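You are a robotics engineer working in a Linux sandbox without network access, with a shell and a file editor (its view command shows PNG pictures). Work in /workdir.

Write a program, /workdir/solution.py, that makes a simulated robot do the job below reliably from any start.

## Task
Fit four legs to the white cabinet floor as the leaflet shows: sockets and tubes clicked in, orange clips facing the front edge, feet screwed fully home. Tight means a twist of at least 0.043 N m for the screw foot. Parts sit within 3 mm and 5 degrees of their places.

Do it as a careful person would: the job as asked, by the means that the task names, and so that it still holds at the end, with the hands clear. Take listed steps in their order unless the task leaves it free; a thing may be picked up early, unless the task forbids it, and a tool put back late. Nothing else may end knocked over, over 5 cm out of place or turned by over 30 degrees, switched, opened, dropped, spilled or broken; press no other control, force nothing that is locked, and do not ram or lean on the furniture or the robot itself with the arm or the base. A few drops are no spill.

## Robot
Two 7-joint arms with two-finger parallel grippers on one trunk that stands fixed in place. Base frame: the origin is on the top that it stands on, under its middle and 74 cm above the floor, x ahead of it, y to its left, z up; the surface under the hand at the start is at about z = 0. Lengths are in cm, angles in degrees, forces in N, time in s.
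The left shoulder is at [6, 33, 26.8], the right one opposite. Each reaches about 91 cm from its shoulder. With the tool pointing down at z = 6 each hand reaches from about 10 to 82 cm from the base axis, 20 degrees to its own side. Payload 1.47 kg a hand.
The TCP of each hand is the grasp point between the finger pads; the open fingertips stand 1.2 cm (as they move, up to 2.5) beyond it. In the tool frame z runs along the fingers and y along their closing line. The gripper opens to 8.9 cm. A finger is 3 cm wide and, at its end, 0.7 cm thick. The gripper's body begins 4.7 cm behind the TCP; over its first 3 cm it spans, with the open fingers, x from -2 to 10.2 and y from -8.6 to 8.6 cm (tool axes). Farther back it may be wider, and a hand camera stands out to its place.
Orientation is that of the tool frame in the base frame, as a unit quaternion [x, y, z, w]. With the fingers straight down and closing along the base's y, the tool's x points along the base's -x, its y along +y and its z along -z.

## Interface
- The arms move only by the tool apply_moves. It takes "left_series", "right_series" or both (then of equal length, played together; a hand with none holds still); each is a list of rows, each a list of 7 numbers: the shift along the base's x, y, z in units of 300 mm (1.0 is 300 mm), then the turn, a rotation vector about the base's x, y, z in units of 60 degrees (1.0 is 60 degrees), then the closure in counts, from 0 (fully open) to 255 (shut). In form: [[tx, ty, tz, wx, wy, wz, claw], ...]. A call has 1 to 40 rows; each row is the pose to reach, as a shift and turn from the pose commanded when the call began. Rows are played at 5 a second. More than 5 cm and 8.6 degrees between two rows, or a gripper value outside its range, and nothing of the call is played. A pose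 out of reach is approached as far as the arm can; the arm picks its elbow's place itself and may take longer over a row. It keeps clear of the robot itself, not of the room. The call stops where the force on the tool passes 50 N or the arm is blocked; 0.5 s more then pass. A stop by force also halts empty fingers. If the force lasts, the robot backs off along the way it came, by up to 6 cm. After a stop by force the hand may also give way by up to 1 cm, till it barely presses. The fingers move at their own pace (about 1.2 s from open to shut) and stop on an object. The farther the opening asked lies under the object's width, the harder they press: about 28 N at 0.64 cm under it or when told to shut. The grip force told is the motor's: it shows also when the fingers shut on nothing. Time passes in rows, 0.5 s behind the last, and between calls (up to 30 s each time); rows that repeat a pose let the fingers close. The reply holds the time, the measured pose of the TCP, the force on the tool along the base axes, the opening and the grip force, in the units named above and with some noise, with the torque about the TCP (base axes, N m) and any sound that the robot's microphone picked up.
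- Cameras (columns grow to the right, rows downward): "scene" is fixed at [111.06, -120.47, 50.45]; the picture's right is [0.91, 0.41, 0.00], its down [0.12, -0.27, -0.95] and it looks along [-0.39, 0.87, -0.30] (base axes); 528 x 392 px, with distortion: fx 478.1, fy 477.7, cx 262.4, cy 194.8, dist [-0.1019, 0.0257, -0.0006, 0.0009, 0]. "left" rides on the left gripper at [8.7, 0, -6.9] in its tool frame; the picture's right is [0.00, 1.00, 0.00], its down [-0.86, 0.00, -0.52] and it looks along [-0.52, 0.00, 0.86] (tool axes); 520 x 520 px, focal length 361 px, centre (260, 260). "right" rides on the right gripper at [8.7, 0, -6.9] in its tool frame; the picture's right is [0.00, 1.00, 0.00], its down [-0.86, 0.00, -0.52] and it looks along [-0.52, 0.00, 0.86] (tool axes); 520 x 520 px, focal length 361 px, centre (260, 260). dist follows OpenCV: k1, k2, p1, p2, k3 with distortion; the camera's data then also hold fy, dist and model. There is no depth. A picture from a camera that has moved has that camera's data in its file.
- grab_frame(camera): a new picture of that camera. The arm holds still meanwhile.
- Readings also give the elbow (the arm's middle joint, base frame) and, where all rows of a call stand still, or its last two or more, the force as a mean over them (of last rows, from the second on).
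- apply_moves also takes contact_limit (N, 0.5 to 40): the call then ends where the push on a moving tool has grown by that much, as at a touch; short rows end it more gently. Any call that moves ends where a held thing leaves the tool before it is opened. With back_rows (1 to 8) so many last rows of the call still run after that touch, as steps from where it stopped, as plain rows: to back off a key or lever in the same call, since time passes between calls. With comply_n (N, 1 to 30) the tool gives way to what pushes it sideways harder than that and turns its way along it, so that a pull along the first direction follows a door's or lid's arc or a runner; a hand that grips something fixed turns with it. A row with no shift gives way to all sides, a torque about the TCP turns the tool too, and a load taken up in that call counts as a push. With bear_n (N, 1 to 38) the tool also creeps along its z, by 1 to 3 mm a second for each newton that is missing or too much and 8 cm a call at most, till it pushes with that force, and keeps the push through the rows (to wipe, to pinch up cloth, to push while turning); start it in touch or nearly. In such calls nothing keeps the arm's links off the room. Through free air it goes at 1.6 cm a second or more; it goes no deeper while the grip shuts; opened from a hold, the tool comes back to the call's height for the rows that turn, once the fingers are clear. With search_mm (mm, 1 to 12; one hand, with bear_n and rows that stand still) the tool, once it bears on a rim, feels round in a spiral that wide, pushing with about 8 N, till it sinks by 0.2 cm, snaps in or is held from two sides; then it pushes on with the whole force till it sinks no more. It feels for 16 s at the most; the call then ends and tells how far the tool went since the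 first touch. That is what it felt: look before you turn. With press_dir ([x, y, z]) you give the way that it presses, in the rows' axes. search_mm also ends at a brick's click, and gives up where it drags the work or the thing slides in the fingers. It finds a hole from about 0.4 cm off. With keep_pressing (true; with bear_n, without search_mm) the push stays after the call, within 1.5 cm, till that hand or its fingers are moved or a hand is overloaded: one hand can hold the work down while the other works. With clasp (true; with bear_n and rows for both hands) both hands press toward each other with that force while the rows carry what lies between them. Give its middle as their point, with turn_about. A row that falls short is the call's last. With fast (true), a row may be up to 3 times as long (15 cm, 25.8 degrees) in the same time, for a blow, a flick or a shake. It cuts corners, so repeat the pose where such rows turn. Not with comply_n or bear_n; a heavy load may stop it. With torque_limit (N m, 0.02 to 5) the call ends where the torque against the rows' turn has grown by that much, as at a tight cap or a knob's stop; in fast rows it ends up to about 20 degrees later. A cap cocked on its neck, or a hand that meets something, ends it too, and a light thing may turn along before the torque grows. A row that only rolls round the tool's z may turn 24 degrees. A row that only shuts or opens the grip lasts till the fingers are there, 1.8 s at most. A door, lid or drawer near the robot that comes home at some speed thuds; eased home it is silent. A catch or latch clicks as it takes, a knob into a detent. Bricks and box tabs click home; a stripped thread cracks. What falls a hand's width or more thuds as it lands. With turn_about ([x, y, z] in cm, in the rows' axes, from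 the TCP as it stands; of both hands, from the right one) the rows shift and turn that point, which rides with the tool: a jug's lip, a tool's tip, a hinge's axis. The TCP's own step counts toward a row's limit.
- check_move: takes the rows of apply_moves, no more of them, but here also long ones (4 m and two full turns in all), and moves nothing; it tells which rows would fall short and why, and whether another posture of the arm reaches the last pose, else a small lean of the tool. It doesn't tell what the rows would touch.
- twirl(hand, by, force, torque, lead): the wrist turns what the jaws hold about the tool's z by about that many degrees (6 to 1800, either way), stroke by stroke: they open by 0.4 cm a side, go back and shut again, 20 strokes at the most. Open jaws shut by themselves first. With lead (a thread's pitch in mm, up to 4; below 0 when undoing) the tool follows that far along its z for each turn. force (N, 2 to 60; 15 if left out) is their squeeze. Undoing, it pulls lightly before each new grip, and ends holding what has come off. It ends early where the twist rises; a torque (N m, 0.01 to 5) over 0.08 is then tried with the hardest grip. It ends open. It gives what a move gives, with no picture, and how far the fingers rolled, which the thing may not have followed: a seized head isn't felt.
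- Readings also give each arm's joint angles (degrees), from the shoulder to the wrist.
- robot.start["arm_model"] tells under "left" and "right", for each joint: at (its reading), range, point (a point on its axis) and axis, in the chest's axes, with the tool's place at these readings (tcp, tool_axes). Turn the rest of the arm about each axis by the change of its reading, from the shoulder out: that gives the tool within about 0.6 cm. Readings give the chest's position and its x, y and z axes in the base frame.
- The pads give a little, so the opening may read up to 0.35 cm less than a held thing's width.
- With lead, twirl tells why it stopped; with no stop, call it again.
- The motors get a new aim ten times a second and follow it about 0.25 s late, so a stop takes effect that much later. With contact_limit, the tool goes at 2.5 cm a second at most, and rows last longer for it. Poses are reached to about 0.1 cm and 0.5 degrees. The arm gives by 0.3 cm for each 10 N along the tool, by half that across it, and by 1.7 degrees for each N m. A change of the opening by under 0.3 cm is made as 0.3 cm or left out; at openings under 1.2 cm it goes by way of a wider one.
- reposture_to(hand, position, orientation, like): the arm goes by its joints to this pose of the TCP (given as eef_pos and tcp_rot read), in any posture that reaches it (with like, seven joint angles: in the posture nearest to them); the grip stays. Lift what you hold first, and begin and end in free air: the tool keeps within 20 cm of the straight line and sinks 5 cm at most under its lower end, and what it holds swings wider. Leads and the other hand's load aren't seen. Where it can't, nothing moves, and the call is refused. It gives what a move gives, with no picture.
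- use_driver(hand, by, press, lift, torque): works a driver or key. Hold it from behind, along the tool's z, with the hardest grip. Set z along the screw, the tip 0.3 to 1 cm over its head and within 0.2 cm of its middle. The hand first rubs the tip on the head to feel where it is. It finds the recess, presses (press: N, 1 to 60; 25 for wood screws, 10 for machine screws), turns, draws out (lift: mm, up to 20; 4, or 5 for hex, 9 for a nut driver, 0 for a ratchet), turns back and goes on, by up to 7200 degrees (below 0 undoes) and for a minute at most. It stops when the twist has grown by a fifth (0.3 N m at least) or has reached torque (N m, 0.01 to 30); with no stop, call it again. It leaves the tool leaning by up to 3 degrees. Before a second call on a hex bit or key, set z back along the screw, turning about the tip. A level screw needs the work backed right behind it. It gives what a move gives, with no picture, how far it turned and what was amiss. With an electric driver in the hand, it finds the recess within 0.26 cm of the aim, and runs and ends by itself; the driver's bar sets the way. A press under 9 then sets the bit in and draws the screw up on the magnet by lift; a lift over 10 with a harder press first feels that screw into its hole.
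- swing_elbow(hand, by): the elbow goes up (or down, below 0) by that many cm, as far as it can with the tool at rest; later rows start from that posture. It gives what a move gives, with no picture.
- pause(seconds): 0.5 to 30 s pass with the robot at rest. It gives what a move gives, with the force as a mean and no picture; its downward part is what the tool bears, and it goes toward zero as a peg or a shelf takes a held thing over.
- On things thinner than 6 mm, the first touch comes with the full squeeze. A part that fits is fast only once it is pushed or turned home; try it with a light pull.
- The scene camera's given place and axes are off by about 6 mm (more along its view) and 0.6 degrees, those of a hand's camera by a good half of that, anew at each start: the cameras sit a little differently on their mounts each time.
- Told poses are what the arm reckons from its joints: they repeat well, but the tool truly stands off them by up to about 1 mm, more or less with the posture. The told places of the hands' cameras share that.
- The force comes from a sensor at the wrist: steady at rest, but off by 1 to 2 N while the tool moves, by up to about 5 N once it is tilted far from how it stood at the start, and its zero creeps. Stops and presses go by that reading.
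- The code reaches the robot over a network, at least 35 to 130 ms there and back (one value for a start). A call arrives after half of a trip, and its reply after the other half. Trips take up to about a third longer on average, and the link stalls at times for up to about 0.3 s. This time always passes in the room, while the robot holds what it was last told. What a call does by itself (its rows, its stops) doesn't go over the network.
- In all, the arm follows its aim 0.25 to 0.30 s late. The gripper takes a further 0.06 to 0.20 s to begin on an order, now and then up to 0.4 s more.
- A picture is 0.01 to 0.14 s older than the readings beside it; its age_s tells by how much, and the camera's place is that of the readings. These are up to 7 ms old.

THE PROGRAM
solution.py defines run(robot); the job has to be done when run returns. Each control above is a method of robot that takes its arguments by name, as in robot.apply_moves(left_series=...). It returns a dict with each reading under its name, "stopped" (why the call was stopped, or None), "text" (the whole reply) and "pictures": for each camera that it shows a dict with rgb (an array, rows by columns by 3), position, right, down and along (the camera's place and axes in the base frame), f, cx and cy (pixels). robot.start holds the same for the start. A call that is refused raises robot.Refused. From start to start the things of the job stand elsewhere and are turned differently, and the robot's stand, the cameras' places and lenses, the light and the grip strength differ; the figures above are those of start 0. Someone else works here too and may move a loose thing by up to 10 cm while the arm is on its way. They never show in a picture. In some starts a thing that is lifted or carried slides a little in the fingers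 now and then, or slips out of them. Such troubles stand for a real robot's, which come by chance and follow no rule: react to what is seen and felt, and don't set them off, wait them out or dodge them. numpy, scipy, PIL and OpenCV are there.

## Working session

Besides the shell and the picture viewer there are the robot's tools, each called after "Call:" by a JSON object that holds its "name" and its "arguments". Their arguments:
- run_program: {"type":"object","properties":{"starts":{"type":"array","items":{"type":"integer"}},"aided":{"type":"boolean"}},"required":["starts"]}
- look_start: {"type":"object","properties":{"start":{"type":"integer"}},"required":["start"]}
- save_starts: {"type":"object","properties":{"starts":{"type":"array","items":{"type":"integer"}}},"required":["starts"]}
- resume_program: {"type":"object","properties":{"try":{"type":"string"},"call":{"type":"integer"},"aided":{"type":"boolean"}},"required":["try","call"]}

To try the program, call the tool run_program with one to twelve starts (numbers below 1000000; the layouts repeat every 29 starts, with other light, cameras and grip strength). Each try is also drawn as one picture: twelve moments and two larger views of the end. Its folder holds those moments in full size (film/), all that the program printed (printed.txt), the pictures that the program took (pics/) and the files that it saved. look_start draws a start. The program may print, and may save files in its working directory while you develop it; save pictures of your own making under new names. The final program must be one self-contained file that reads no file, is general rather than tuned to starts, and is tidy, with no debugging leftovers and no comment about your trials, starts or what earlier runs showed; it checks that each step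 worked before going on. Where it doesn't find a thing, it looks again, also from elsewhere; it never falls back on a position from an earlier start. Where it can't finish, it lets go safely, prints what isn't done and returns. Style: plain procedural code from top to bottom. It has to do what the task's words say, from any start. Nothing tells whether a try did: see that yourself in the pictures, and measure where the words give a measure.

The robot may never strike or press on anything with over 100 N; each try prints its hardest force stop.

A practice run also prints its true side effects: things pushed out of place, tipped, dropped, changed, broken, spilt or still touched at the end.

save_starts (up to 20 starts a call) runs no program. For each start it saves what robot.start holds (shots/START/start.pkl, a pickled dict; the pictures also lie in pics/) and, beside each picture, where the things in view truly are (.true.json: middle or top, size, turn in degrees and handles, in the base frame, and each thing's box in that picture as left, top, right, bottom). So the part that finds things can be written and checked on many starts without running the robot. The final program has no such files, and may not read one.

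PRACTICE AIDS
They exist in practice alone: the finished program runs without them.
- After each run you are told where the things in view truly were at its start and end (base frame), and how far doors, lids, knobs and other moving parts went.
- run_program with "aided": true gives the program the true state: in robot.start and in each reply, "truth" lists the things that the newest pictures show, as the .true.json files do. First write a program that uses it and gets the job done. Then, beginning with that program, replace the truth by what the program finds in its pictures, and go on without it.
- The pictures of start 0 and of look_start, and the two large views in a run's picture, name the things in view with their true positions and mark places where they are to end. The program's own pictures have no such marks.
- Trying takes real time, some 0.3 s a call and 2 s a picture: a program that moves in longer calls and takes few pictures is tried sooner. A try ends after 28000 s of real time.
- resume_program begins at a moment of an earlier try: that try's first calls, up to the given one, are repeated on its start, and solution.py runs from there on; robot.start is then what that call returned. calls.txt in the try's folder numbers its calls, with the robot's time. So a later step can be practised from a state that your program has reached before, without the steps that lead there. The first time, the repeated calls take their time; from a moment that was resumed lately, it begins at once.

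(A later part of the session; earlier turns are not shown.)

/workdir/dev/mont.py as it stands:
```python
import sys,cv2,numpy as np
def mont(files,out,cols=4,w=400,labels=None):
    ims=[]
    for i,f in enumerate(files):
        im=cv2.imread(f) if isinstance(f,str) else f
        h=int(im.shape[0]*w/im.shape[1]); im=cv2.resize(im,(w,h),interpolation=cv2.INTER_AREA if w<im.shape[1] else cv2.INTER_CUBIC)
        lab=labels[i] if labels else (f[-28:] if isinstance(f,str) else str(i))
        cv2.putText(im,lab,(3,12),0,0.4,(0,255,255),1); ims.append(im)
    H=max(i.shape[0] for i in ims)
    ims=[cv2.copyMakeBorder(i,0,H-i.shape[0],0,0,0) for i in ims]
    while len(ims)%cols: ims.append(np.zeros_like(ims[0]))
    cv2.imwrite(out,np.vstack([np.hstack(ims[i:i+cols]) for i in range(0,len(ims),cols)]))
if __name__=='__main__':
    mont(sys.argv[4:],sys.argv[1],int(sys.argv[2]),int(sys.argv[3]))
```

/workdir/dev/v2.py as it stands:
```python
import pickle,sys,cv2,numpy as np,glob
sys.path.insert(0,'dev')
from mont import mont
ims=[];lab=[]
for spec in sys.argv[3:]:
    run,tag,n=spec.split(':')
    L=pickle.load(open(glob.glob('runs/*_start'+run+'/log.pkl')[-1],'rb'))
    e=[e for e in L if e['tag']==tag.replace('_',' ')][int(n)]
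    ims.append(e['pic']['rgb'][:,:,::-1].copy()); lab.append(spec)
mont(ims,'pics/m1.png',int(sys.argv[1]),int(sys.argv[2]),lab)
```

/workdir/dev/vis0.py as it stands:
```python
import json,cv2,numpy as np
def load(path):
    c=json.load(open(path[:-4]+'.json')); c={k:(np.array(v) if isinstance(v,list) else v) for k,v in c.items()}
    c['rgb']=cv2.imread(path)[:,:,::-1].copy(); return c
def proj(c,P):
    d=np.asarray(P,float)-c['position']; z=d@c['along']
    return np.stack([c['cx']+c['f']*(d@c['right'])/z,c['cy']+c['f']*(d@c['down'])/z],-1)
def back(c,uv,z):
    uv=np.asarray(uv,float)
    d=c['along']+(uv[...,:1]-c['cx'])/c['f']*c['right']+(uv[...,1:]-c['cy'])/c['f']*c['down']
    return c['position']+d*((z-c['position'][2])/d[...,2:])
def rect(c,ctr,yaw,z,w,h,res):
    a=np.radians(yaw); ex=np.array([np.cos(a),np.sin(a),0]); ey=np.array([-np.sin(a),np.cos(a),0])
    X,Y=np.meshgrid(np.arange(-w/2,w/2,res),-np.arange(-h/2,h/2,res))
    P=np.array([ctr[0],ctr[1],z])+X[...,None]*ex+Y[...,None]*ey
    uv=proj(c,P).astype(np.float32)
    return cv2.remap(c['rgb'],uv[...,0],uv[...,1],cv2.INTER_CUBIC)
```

Call:
{"name": "run_program", "arguments": {"starts": [7,13,23,8,11,15], "aided": true}}

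```text
start 7: the program ran to its end; ended at 80 s after 43 calls; force stops 0; side effects: none; picture: runs/013_start7/film.png
truly, at the start (base frame, cm): cabinet floor panel middle [55.7, -9.8, 0.9], turned -2.0 degrees; toe kick clip middle [65.5, -40.6, 2.9], turned -170.0 degrees; toe kick clip middle [67.8, 17.8, 2.9], turned -10.0 degrees; leg socket middle [58.7, -47.0, 3.2], turned 100.0 degrees; leg tube middle [51.3, -48.3, 4.7], turned 100.0 degrees; screw foot middle [43.7, -49.6, 2.9], turned 100.0 degrees; leg socket middle [59.5, 15.6, 3.2], turned 80.0 degrees; leg tube middle [52.1, 16.9, 4.7], turned 80.0 degrees; screw foot middle [44.5, 18.2, 2.9], turned 80.0 degrees; leg socket middle [57.2, -38.3, 3.2], turned 100.0 degrees; leg tube middle [49.8, -39.6, 4.7], turned 100.0 degrees; screw foot middle [42.2, -40.9, 2.9], turned 100.0 degrees; leg socket middle [61.0, 24.3, 3.2], turned 80.0 degrees; leg tube middle [53.7, 25.6, 4.7], turned 80.0 degrees; screw foot middle [46.1, 26.9, 2.9], turned 80.0 degrees; leg leaflet middle [22.7, -0.9, 13.3], turned 86.0 degrees
truly, at the end (base frame, cm): cabinet floor panel middle [55.7, -9.8, 0.9], turned -2.0 degrees; toe kick clip middle [65.5, -40.6, 2.9], turned -170.0 degrees; toe kick clip middle [67.8, 17.8, 2.9], turned -10.0 degrees; leg socket middle [58.7, -47.0, 3.2], turned 100.0 degrees; leg tube middle [51.3, -48.3, 4.7], turned 100.0 degrees; screw foot middle [43.7, -49.6, 2.9], turned 100.0 degrees; leg socket middle [59.5, 15.6, 3.2], turned 80.0 degrees; leg tube middle [52.1, 16.9, 4.7], turned 80.0 degrees; screw foot middle [44.5, 18.2, 2.9], turned 80.0 degrees; leg socket middle [57.2, -38.3, 3.2], turned 100.0 degrees; leg tube middle [49.8, -39.6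, 4.7], turned 100.0 degrees; screw foot middle [42.2, -40.9, 2.9], turned 100.0 degrees; leg socket middle [61.0, 24.3, 3.2], turned 80.0 degrees; leg tube middle [53.7, 25.6, 4.7], turned 80.0 degrees; screw foot middle [46.1, 26.9, 2.9], turned 80.0 degrees; teal crew t-shirt middle [22.8, -51.3, 4.4], its own corners (two of the hem, then the upper outer ends) [[32.2, -50.5, 0.3], [21.8, -53.2, 0.2], [30.9, -38.4, 1.2], [29.7, -57.2, 0.1]], the middle of its top edge [11.8, -48.1, 0.4], 12% lying open

start 13: the program ran to its end; ended at 76 s after 43 calls; force stops 0; side effects: none; picture: runs/013_start13/film.png
truly, at the start (base frame, cm): cabinet floor panel middle [54.4, -5.9, 0.9], turned 86.0 degrees; toe kick clip middle [67.9, -39.7, 2.9], turned -175.0 degrees; toe kick clip middle [70.4, 24.4, 2.9], turned -3.0 degrees; leg socket middle [60.5, -45.4, 3.2], turned 95.0 degrees; leg tube middle [53.0, -46.0, 4.7], turned 95.0 degrees; screw foot middle [45.4, -46.6, 2.9], turned 95.0 degrees; leg socket middle [62.4, 21.2, 3.2], turned 87.0 degrees; leg tube middle [54.9, 21.6, 4.7], turned 87.0 degrees; screw foot middle [47.2, 22.1, 2.9], turned 87.0 degrees; leg socket middle [59.8, -36.6, 3.2], turned 95.0 degrees; leg tube middle [52.3, -37.2, 4.7], turned 95.0 degrees; screw foot middle [39.6, -36.6, 2.5], turned 122.0 degrees; leg socket middle [62.9, 30.0, 3.2], turned 87.0 degrees; leg tube middle [55.4, 30.4, 4.7], turned 87.0 degrees; screw foot middle [47.7, 30.9, 2.9], turned 87.0 degrees; leg leaflet middle [24.1, 1.0, 13.3], turned 81.0 degrees
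truly, at the end (base frame, cm): cabinet floor panel middle [54.4, -5.9, 0.9], turned 86.0 degrees; toe kick clip middle [67.9, -39.7, 2.9], turned -175.0 degrees; toe kick clip middle [70.4, 24.4, 2.9], turned -3.0 degrees; leg socket middle [60.5, -45.4, 3.2], turned 95.0 degrees; leg tube middle [53.0, -46.0, 4.7], turned 95.0 degrees; screw foot middle [45.4, -46.6, 2.9], turned 95.0 degrees; leg socket middle [62.4, 21.2, 3.2], turned 87.0 degrees; leg tube middle [54.9, 21.6, 4.7], turned 87.0 degrees; screw foot middle [47.2, 22.1, 2.9], turned 87.0 degrees; leg socket middle [59.8, -36.6, 3.2], turned 95.0 degrees; leg tube middle [52.3, -37.2, 4.7], turned 95.0 degrees; screw foot middle [39.6, -36.6, 2.5], turned 122.0 degrees; leg socket middle [62.9, 30.0, 3.2], turned 87.0 degrees; leg tube middle [55.4, 30.4, 4.7], turned 87.0 degrees; screw foot middle [47.7, 30.9, 2.9], turned 87.0 degrees; teal crew t-shirt middle [22.8, -51.3, 4.4], its own corners (two of the hem, then the upper outer ends) [[32.2, -50.5, 0.3], [21.8, -53.2, 0.2], [30.9, -38.4, 1.2], [29.7, -57.2, 0.1]], the middle of its top edge [11.8, -48.1, 0.4], 12% lying open

start 23: the program ran to its end; ended at 76 s after 43 calls; force stops 0; side effects: none; picture: runs/013_start23/film.png
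truly, at the start (base frame, cm): cabinet floor panel middle [55.2, -9.4, 0.9], turned -84.0 degrees; toe kick clip middle [66.3, -47.6, 2.9], turned 161.0 degrees; toe kick clip middle [67.4, 21.1, 2.9], turned 0.0 degrees; leg socket middle [57.3, -50.0, 3.2], turned 71.0 degrees; leg tube middle [50.2, -47.6, 4.7], turned 71.0 degrees; screw foot middle [41.5, -50.4, 2.5], turned 30.0 degrees; leg socket middle [59.6, 17.5, 3.2], turned 90.0 degrees; leg tube middle [52.1, 17.5, 4.7], turned 90.0 degrees; screw foot middle [44.4, 17.6, 2.9], turned 90.0 degrees; leg socket middle [60.1, -41.7, 3.2], turned 71.0 degrees; leg tube middle [53.0, -39.3, 4.7], turned 71.0 degrees; screw foot middle [45.7, -36.8, 2.9], turned 71.0 degrees; leg socket middle [59.7, 26.3, 3.2], turned 90.0 degrees; leg tube middle [52.2, 26.3, 4.7], turned 90.0 degrees; screw foot middle [44.5, 26.4, 2.9], turned 90.0 degrees; right leg board middle [55.6, 21.9, 1.1], turned 90.0 degrees
truly, at the end (base frame, cm): cabinet floor panel middle [55.2, -9.4, 0.9], turned -84.0 degrees; toe kick clip middle [66.3, -47.6, 2.9], turned 161.0 degrees; toe kick clip middle [67.4, 21.1, 2.9], turned 0.0 degrees; leg socket middle [57.3, -50.0, 3.2], turned 71.0 degrees; leg tube middle [50.2, -47.6, 4.7], turned 71.0 degrees; screw foot middle [41.5, -50.4, 2.5], turned 30.0 degrees; leg socket middle [59.6, 17.5, 3.2], turned 90.0 degrees; leg tube middle [52.1, 17.5, 4.7], turned 90.0 degrees; screw foot middle [44.4, 17.6, 2.9], turned 90.0 degrees; leg socket middle [60.1, -41.7, 3.2], turned 71.0 degrees; leg tube middle [53.0, -39.3, 4.7], turned 71.0 degrees; screw foot middle [45.7, -36.8, 2.9], turned 71.0 degrees; leg socket middle [59.7, 26.3, 3.2], turned 90.0 degrees; leg tube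 middle [52.2, 26.3, 4.7], turned 90.0 degrees; screw foot middle [44.5, 26.4, 2.9], turned 90.0 degrees; teal crew t-shirt middle [22.8, -51.3, 4.4], its own corners (two of the hem, then the upper outer ends) [[32.2, -50.5, 0.3], [21.8, -53.2, 0.2], [30.9, -38.4, 1.2], [29.7, -57.2, 0.1]], the middle of its top edge [11.8, -48.1, 0.4], 12% lying open

start 8: the program ran to its end; ended at 76 s after 43 calls; force stops 0; side effects: none; picture: runs/013_start8/film.png
truly, at the start (base frame, cm): cabinet floor panel middle [57.3, -4.9, 0.9], turned 91.0 degrees; toe kick clip middle [64.7, -47.0, 2.9], turned 162.0 degrees; toe kick clip middle [70.7, 25.3, 2.9], turned 2.0 degrees; leg socket middle [55.7, -49.5, 3.2], turned 72.0 degrees; leg tube middle [48.5, -47.2, 4.7], turned 72.0 degrees; screw foot middle [41.2, -44.8, 2.9], turned 72.0 degrees; leg socket middle [63.1, 21.3, 3.2], turned 92.0 degrees; leg tube middle [55.6, 21.0, 4.7], turned 92.0 degrees; screw foot middle [47.9, 20.7, 2.9], turned 92.0 degrees; leg socket middle [58.4, -41.1, 3.2], turned 72.0 degrees; leg tube middle [51.3, -38.8, 4.7], turned 72.0 degrees; screw foot middle [43.9, -36.4, 2.9], turned 72.0 degrees; leg socket middle [62.7, 30.1, 3.2], turned 92.0 degrees; leg tube middle [55.3, 29.8, 4.7], turned 92.0 degrees; screw foot middle [39.3, 32.9, 2.5], turned -87.0 degrees; leg leaflet middle [24.9, 0.8, 13.3], turned 102.0 degrees
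truly, at the end (base frame, cm): cabinet floor panel middle [57.3, -4.9, 0.9], turned 91.0 degrees; toe kick clip middle [64.7, -47.0, 2.9], turned 162.0 degrees; toe kick clip middle [70.7, 25.3, 2.9], turned 2.0 degrees; leg socket middle [55.7, -49.5, 3.2], turned 72.0 degrees; leg tube middle [48.5, -47.2, 4.7], turned 72.0 degrees; screw foot middle [41.2, -44.8, 2.9], turned 72.0 degrees; leg socket middle [63.1, 21.3, 3.2], turned 92.0 degrees; leg tube middle [55.6, 21.0, 4.7], turned 92.0 degrees; screw foot middle [47.9, 20.7, 2.9], turned 92.0 degrees; leg socket middle [58.4, -41.1, 3.2], turned 72.0 degrees; leg tube middle [51.3, -38.8, 4.7], turned 72.0 degrees; screw foot middle [43.9, -36.4, 2.9], turned 72.0 degrees; leg socket middle [62.7, 30.1, 3.2], turned 92.0 degrees; leg tube middle [55.3, 29.8, 4.7], turned 92.0 degrees; screw foot middle [39.3, 32.9, 2.5], turned -87.0 degrees; teal crew t-shirt middle [22.8, -51.3, 4.4], its own corners (two of the hem, then the upper outer ends) [[32.2, -50.5, 0.3], [21.8, -53.2, 0.2], [30.9, -38.4, 1.2], [29.7, -57.2, 0.1]], the middle of its top edge [11.8, -48.1, 0.4], 12% lying open

start 11: the program ran to its end; ended at 76 s after 43 calls; force stops 0; side effects: none; picture: runs/013_start11/film.png
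truly, at the start (base frame, cm): cabinet floor panel middle [51.4, -7.2, 0.9], turned 88.0 degrees; toe kick clip middle [65.9, -36.7, 2.9], turned -160.0 degrees; toe kick clip middle [69.5, 26.7, 2.9], turned -4.0 degrees; leg socket middle [60.3, -44.2, 3.2], turned 110.0 degrees; leg tube middle [53.3, -46.8, 4.7], turned 110.0 degrees; screw foot middle [46.1, -49.4, 2.9], turned 110.0 degrees; leg socket middle [61.5, 23.5, 3.2], turned 86.0 degrees; leg tube middle [54.0, 24.0, 4.7], turned 86.0 degrees; screw foot middle [41.0, 22.7, 2.5], turned 119.0 degrees; leg socket middle [57.3, -35.9, 3.2], turned 110.0 degrees; leg tube middle [50.3, -38.5, 4.7], turned 110.0 degrees; screw foot middle [43.0, -41.1, 2.9], turned 110.0 degrees; leg socket middle [62.0, 32.3, 3.2], turned 86.0 degrees; leg tube middle [54.6, 32.8, 4.7], turned 86.0 degrees; screw foot middle [46.9, 33.3, 2.9], turned 86.0 degrees; left leg board middle [55.1, -41.4, 1.1], turned 110.0 degrees
truly, at the end (base frame, cm): cabinet floor panel middle [51.4, -7.2, 0.9], turned 88.0 degrees; toe kick clip middle [65.9, -36.7, 2.9], turned -160.0 degrees; toe kick clip middle [69.5, 26.7, 2.9], turned -4.0 degrees; leg socket middle [60.3, -44.2, 3.2], turned 110.0 degrees; leg tube middle [53.3, -46.8, 4.7], turned 110.0 degrees; screw foot middle [46.1, -49.4, 2.9], turned 110.0 degrees; leg socket middle [61.5, 23.5, 3.2], turned 86.0 degrees; leg tube middle [54.0, 24.0, 4.7], turned 86.0 degrees; screw foot middle [41.0, 22.7, 2.5], turned 119.0 degrees; leg socket middle [57.3, -35.9, 3.2], turned 110.0 degrees; leg tube middle [50.3, -38.5, 4.7], turned 110.0 degrees; screw foot middle [43.0, -41.1, 2.9], turned 110.0 degrees; leg socket middle [62.0, 32.3, 3.2], turned 86.0 degrees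; leg tube middle [54.6, 32.8, 4.7], turned 86.0 degrees; screw foot middle [46.9, 33.3, 2.9], turned 86.0 degrees; teal crew t-shirt middle [22.8, -51.3, 4.4], its own corners (two of the hem, then the upper outer ends) [[32.2, -50.5, 0.3], [21.8, -53.2, 0.2], [30.9, -38.4, 1.2], [29.7, -57.2, 0.1]], the middle of its top edge [11.8, -48.1, 0.4], 12% lying open

start 15: the program ran to its end; ended at 78 s after 43 calls; force stops 0; side effects: none; picture: runs/013_start15/film.png
truly, at the start (base frame, cm): cabinet floor panel middle [53.2, -6.8, 0.9], turned -88.0 degrees; toe kick clip middle [64.7, -48.1, 2.9], turned 160.0 degrees; toe kick clip middle [66.7, 22.3, 2.9], turned -1.0 degrees; leg socket middle [55.7, -50.4, 3.2], turned 70.0 degrees; leg tube middle [48.6, -47.8, 4.7], turned 70.0 degrees; screw foot middle [41.3, -45.3, 2.9], turned 70.0 degrees; leg socket middle [58.8, 18.7, 3.2], turned 89.0 degrees; leg tube middle [51.3, 18.8, 4.7], turned 89.0 degrees; screw foot middle [43.6, 18.9, 2.9], turned 89.0 degrees; leg socket middle [58.6, -42.1, 3.2], turned 70.0 degrees; leg tube middle [51.5, -39.6, 4.7], turned 70.0 degrees; screw foot middle [44.3, -37.0, 2.9], turned 70.0 degrees; leg socket middle [58.9, 27.5, 3.2], turned 89.0 degrees; leg tube middle [51.4, 27.6, 4.7], turned 89.0 degrees; screw foot middle [39.1, 34.1, 2.5], turned 84.0 degrees; leg leaflet middle [22.8, -2.3, 13.3], turned 83.0 degrees
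truly, at the end (base frame, cm): cabinet floor panel middle [53.2, -6.8, 0.9], turned -88.0 degrees; toe kick clip middle [64.7, -48.1, 2.9], turned 160.0 degrees; toe kick clip middle [66.7, 22.3, 2.9], turned -1.0 degrees; leg socket middle [55.7, -50.4, 3.2], turned 70.0 degrees; leg tube middle [48.6, -47.8, 4.7], turned 70.0 degrees; screw foot middle [41.3, -45.3, 2.9], turned 70.0 degrees; leg socket middle [58.8, 18.7, 3.2], turned 89.0 degrees; leg tube middle [51.3, 18.8, 4.7], turned 89.0 degrees; screw foot middle [43.6, 18.9, 2.9], turned 89.0 degrees; leg socket middle [58.6, -42.1, 3.2], turned 70.0 degrees; leg tube middle [51.5, -39.6, 4.7], turned 70.0 degrees; screw foot middle [44.3, -37.0, 2.9], turned 70.0 degrees; leg socket middle [58.9, 27.5, 3.2], turned 89.0 degrees; leg tube middle [51.4, 27.6, 4.7], turned 89.0 degrees; screw foot middle [39.1, 34.1, 2.5], turned 84.0 degrees; teal crew t-shirt middle [22.8, -51.3, 4.4], its own corners (two of the hem, then the upper outer ends) [[32.2, -50.5, 0.3], [21.8, -53.2, 0.2], [30.9, -38.4, 1.2], [29.7, -57.2, 0.1]], the middle of its top edge [11.8, -48.1, 0.4], 12% lying open
```

```bash
cd /workdir; python3 dev/v2.py 4 400 7:survey:0 7:survey:1 7:survey:2 7:survey:3 8:survey:0 8:survey:1 8:survey:2 8:survey:3 8:calib:0 8:calib:2 8:calib:3 8:calib:4; grep -c STOP runs/013*/printed.txt; python3 - <<'E'
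import pickle
L=pickle.load(open('/workdir/runs/013_start7/log.pkl','rb'))
for e in L: print(e['tag'],e['h'],e['r'][e['h']+'_eef_pos'],e['r'][e['h']+'_joint angles'],e['r'][e['h']+'_elbow'],e['pic']['f'],e['pic']['cx'],e['pic']['age_s'])
E
```

```text
runs/013_start11/printed.txt:0
runs/013_start13/printed.txt:0
runs/013_start15/printed.txt:0
runs/013_start23/printed.txt:0
runs/013_start7/printed.txt:0
runs/013_start8/printed.txt:0
survey left [50.0, 26.01, 36.01] [-3.6, -22.5, 11.8, 123.6, 2.1, 58.5, 7.6] [-0.39, 31.5, 55.81] 361.1 260.0 0.038
survey left [50.09, -5.9, 36.04] [12.2, 13.0, 40.0, 87.3, -25.1, 71.1, 56.7] [15.49, 27.5, 54.49] 361.1 260.0 0.025
calib left [46.07, -3.58, 24.0] [-8.2, 23.9, 60.6, 97.2, -21.8, 71.8, -95.4] [20.71, 30.5, 52.5] 361.1 260.0 0.044
calib left [46.15, -3.45, 23.96] [6.5, 17.3, 41.0, 97.8, -11.9, 69.5, 8.3] [17.99, 28.19, 53.61] 361.1 260.0 0.046
calib left [46.08, -3.58, 24.05] [19.4, 14.9, 25.9, 97.7, -6.8, 69.0, 114.9] [16.68, 26.8, 53.89] 361.1 260.0 0.023
calib left [46.09, -3.51, 11.0] [19.3, 23.5, 25.5, 109.1, -13.1, 50.2, 119.1] [20.41, 25.58, 51.8] 361.1 260.0 0.034
calib left [46.13, -3.55, 11.02] [2.9, 28.8, 44.4, 108.2, -25.1, 53.1, 16.7] [23.2, 28.41, 50.71] 361.1 260.0 0.046
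calib left [46.14, -3.42, 11.06] [-11.7, 40.4, 64.0, 107.0, -42.3, 60.2, -82.5] [27.3, 32.61, 47.6] 361.1 260.0 0.034
survey right [50.06, -42.03, 35.99] [16.1, -23.4, -24.5, 122.6, -7.9, 59.1, -5.3] [-0.31, -37.12, 55.6] 361.1 260.0 0.031
survey right [49.94, -13.89, 35.95] [25.0, -14.1, 2.2, 116.1, -10.1, 60.4, 31.0] [4.1, -33.7, 56.5] 361.1 260.0 0.028
calib right [45.67, -15.47, 24.02] [17.3, -7.4, 6.3, 123.1, 0.8, 64.0, 109.5] [7.2, -32.01, 56.49] 361.1 260.0 0.026
calib right [45.71, -15.43, 23.99] [22.6, -7.2, 1.3, 122.9, 0.0, 64.1, -0.3] [7.41, -32.3, 56.48] 361.1 260.0 0.037
calib right [45.73, -15.39, 24.06] [27.8, -7.0, -3.7, 122.5, -0.5, 64.6, -109.7] [7.6, -32.5, 56.49] 361.1 260.0 0.025
calib right [45.62, -15.43, 10.98] [27.2, 3.5, -3.3, 134.1, 0.3, 42.7, -110.2] [12.41, -30.11, 55.7] 361.1 260.0 0.036
calib right [45.75, -15.33, 11.04] [29.4, 3.6, -5.5, 133.8, 0.5, 42.7, -0.2] [12.4, -30.0, 55.7] 361.1 260.0 0.024
calib right [45.7, -15.44, 10.97] [31.7, 3.5, -7.9, 134.0, 0.9, 42.6, 109.3] [12.32, -29.91, 55.71] 361.1 260.0 0.045Traceback (most recent call last):
  File "/workdir/dev/v2.py", line 8, in <module>
    e=[e for e in L if e['tag']==tag.replace('_',' ')][int(n)]
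      ~~~~~~~~~~~~~~~~~~~~~~~~~~~~~~~~~~~~~~~~~~~~~~~~^^^^^^^^
IndexError: list index out of range
```

View /workdir/pics/m1.png

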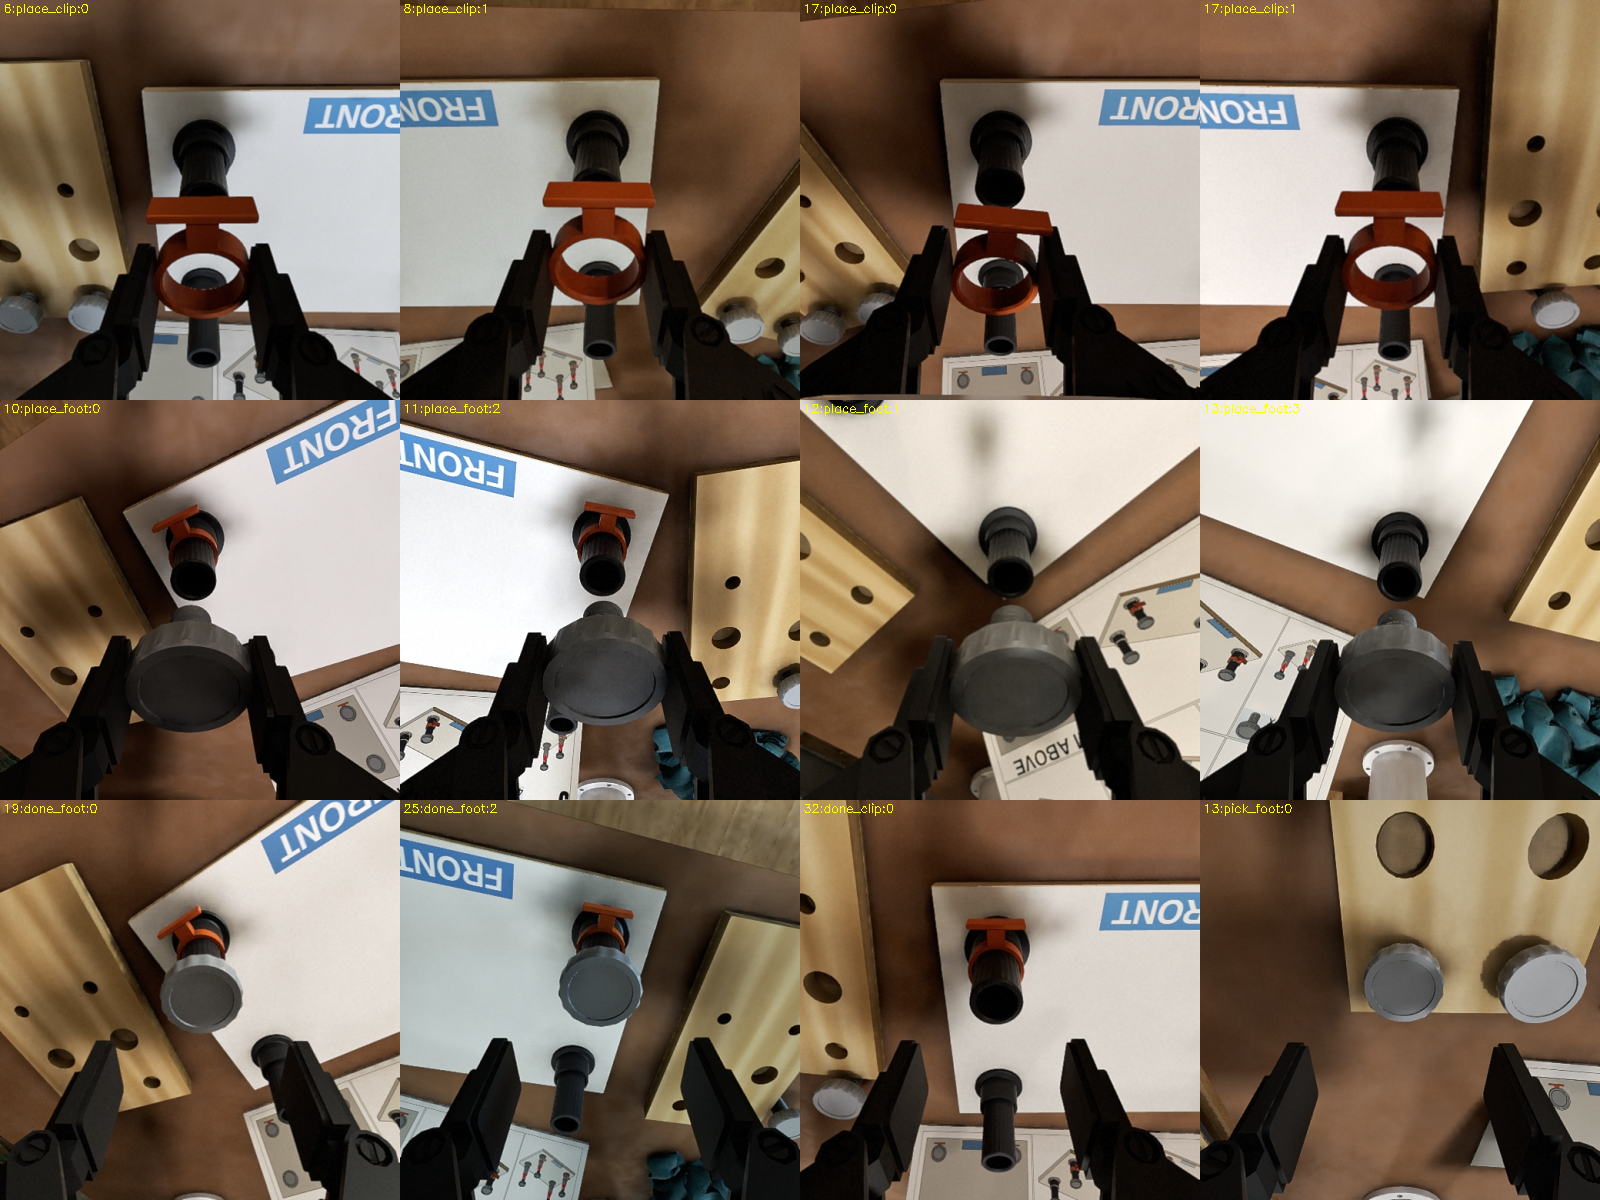

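```bash
cd /workdir; sed -i "s|glob.glob('runs/\*_start'+run+'/log.pkl')\[-1\]|sorted(glob.glob('runs/*_start'+run+'/log.pkl' if '_' not in run else 'runs/'+run+'/log.pkl'))[-1]|" dev/v2.py; python3 dev/v2.py 4 400 7:survey:0 7:survey:1 7:survey:2 7:survey:3 8:survey:0 8:survey:1 8:survey:2 8:survey:3 8:calib:0 8:calib:2 8:calib:3 8:calib:4 && echo ok
```

```text
ok
```

View /workdir/pics/m1.png

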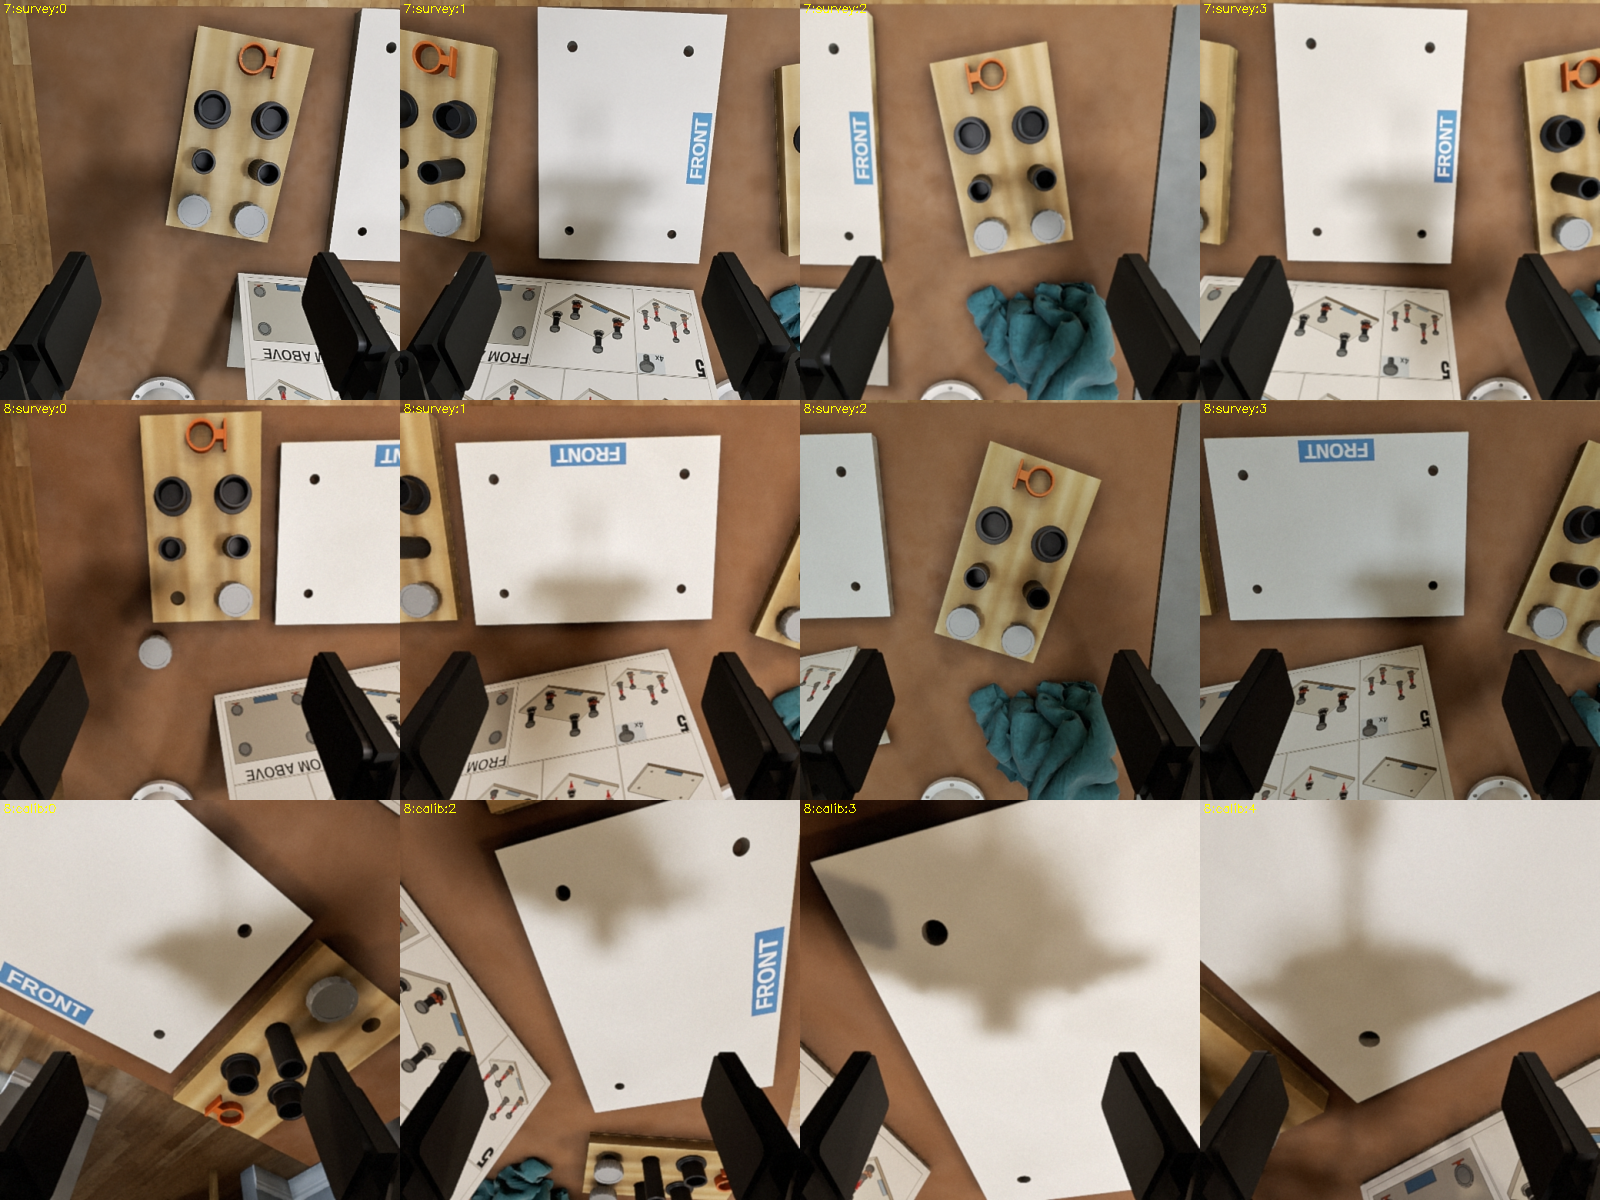

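```bash
cd /workdir; cat > dev/stat1.py <<'E'
import pickle,sys,cv2,numpy as np,glob
sys.path.insert(0,'dev')
from vis0 import proj
from scipy.spatial.transform import Rotation as Rot
np.set_printoptions(precision=2,suppress=True,linewidth=150)
def px(pic,P):
    uv=proj(pic,P); ok=(uv[:,0]>5)&(uv[:,0]<514)&(uv[:,1]>5)&(uv[:,1]<320)
    im=cv2.GaussianBlur(pic['rgb'],(0,0),1.0)
    return im[uv[ok,1].astype(int),uv[ok,0].astype(int)].astype(float)
for f in sorted(glob.glob('runs/01[23]*/log.pkl'))[::2]:
    L=pickle.load(open(f,'rb'))
    for h in ('left','right'):
        W=[]
        for e in L:
            if e['h']!=h: continue
            P=[t for t in e['truth'] if 'panel' in t['name']]
            if not P: continue
            P=P[0]; X,Y=np.meshgrid(np.linspace(-17,17,20),np.linspace(-9,12,15))
            Q=np.c_[X.ravel(),Y.ravel(),0*X.ravel()+.9]@Rot.from_euler('z',P['yaw'],degrees=True).as_matrix().T+P['centre']
            c=px(e['pic'],Q)
            if len(c)>60: W.append(np.percentile(c,75,axis=0))
        W=np.array(W); print(f[5:16],h,len(W),W.min(0),np.median(W,0),W.max(0))
E
python3 dev/stat1.py
```

```text
012_start10 left 14 [209. 203. 202.] [227.5 220.5 219.5] [253. 246. 244.]
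012_start10 right 21 [189. 183. 180.] [198. 191. 189.] [222. 215. 212.]
012_start12 left 14 [219. 210. 199.] [245.5  235.5  222.38] [254. 245. 232.]
012_start12 right 21 [199. 198. 190.] [214. 213. 205.] [230. 229. 221.]
012_start15 left 15 [212. 219. 223.] [222. 230. 234.] [238.   246.   250.75]
012_start15 right 20 [210.75 216.   221.  ] [236.38 242.38 247.  ] [254. 255. 254.]
012_start19 left 14 [188. 182. 176.] [209.5 202.5 196. ] [229.  222.  214.5]
012_start19 right 21 [176. 176. 171.] [185. 186. 182.] [201. 202. 197.]
012_start32 left 14 [204. 198. 190.] [222.62 216.5  208.88] [238. 231. 224.]
012_start32 right 21 [234. 222. 216.] [255. 251. 245.] [255. 255. 255.]
012_start6/ left 21 [203. 207. 210.] [222. 225. 229.] [250. 254. 255.]
012_start6/ right 14 [223.   215.75 210.75] [244.5 236.  231. ] [255. 253. 248.]
013_start11 left 8 [216. 220. 223.] [228.  233.  235.5] [242.75 247.75 252.  ]
013_start11 right 8 [229.25 231.   233.  ] [241.5  243.38 245.5 ] [254. 254. 254.]
013_start15 left 8 [212. 219. 223.] [225.5  232.5  236.62] [234. 242. 246.]
013_start15 right 8 [214. 219. 224.] [230.5  236.38 241.38] [247. 253. 254.]
013_start7/ left 8 [204. 202. 200.] [213. 211. 209.] [225. 222. 221.]
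013_start7/ right 8 [221.   215.25 209.  ] [230.88 225.   218.5 ] [236. 230. 222.]
```

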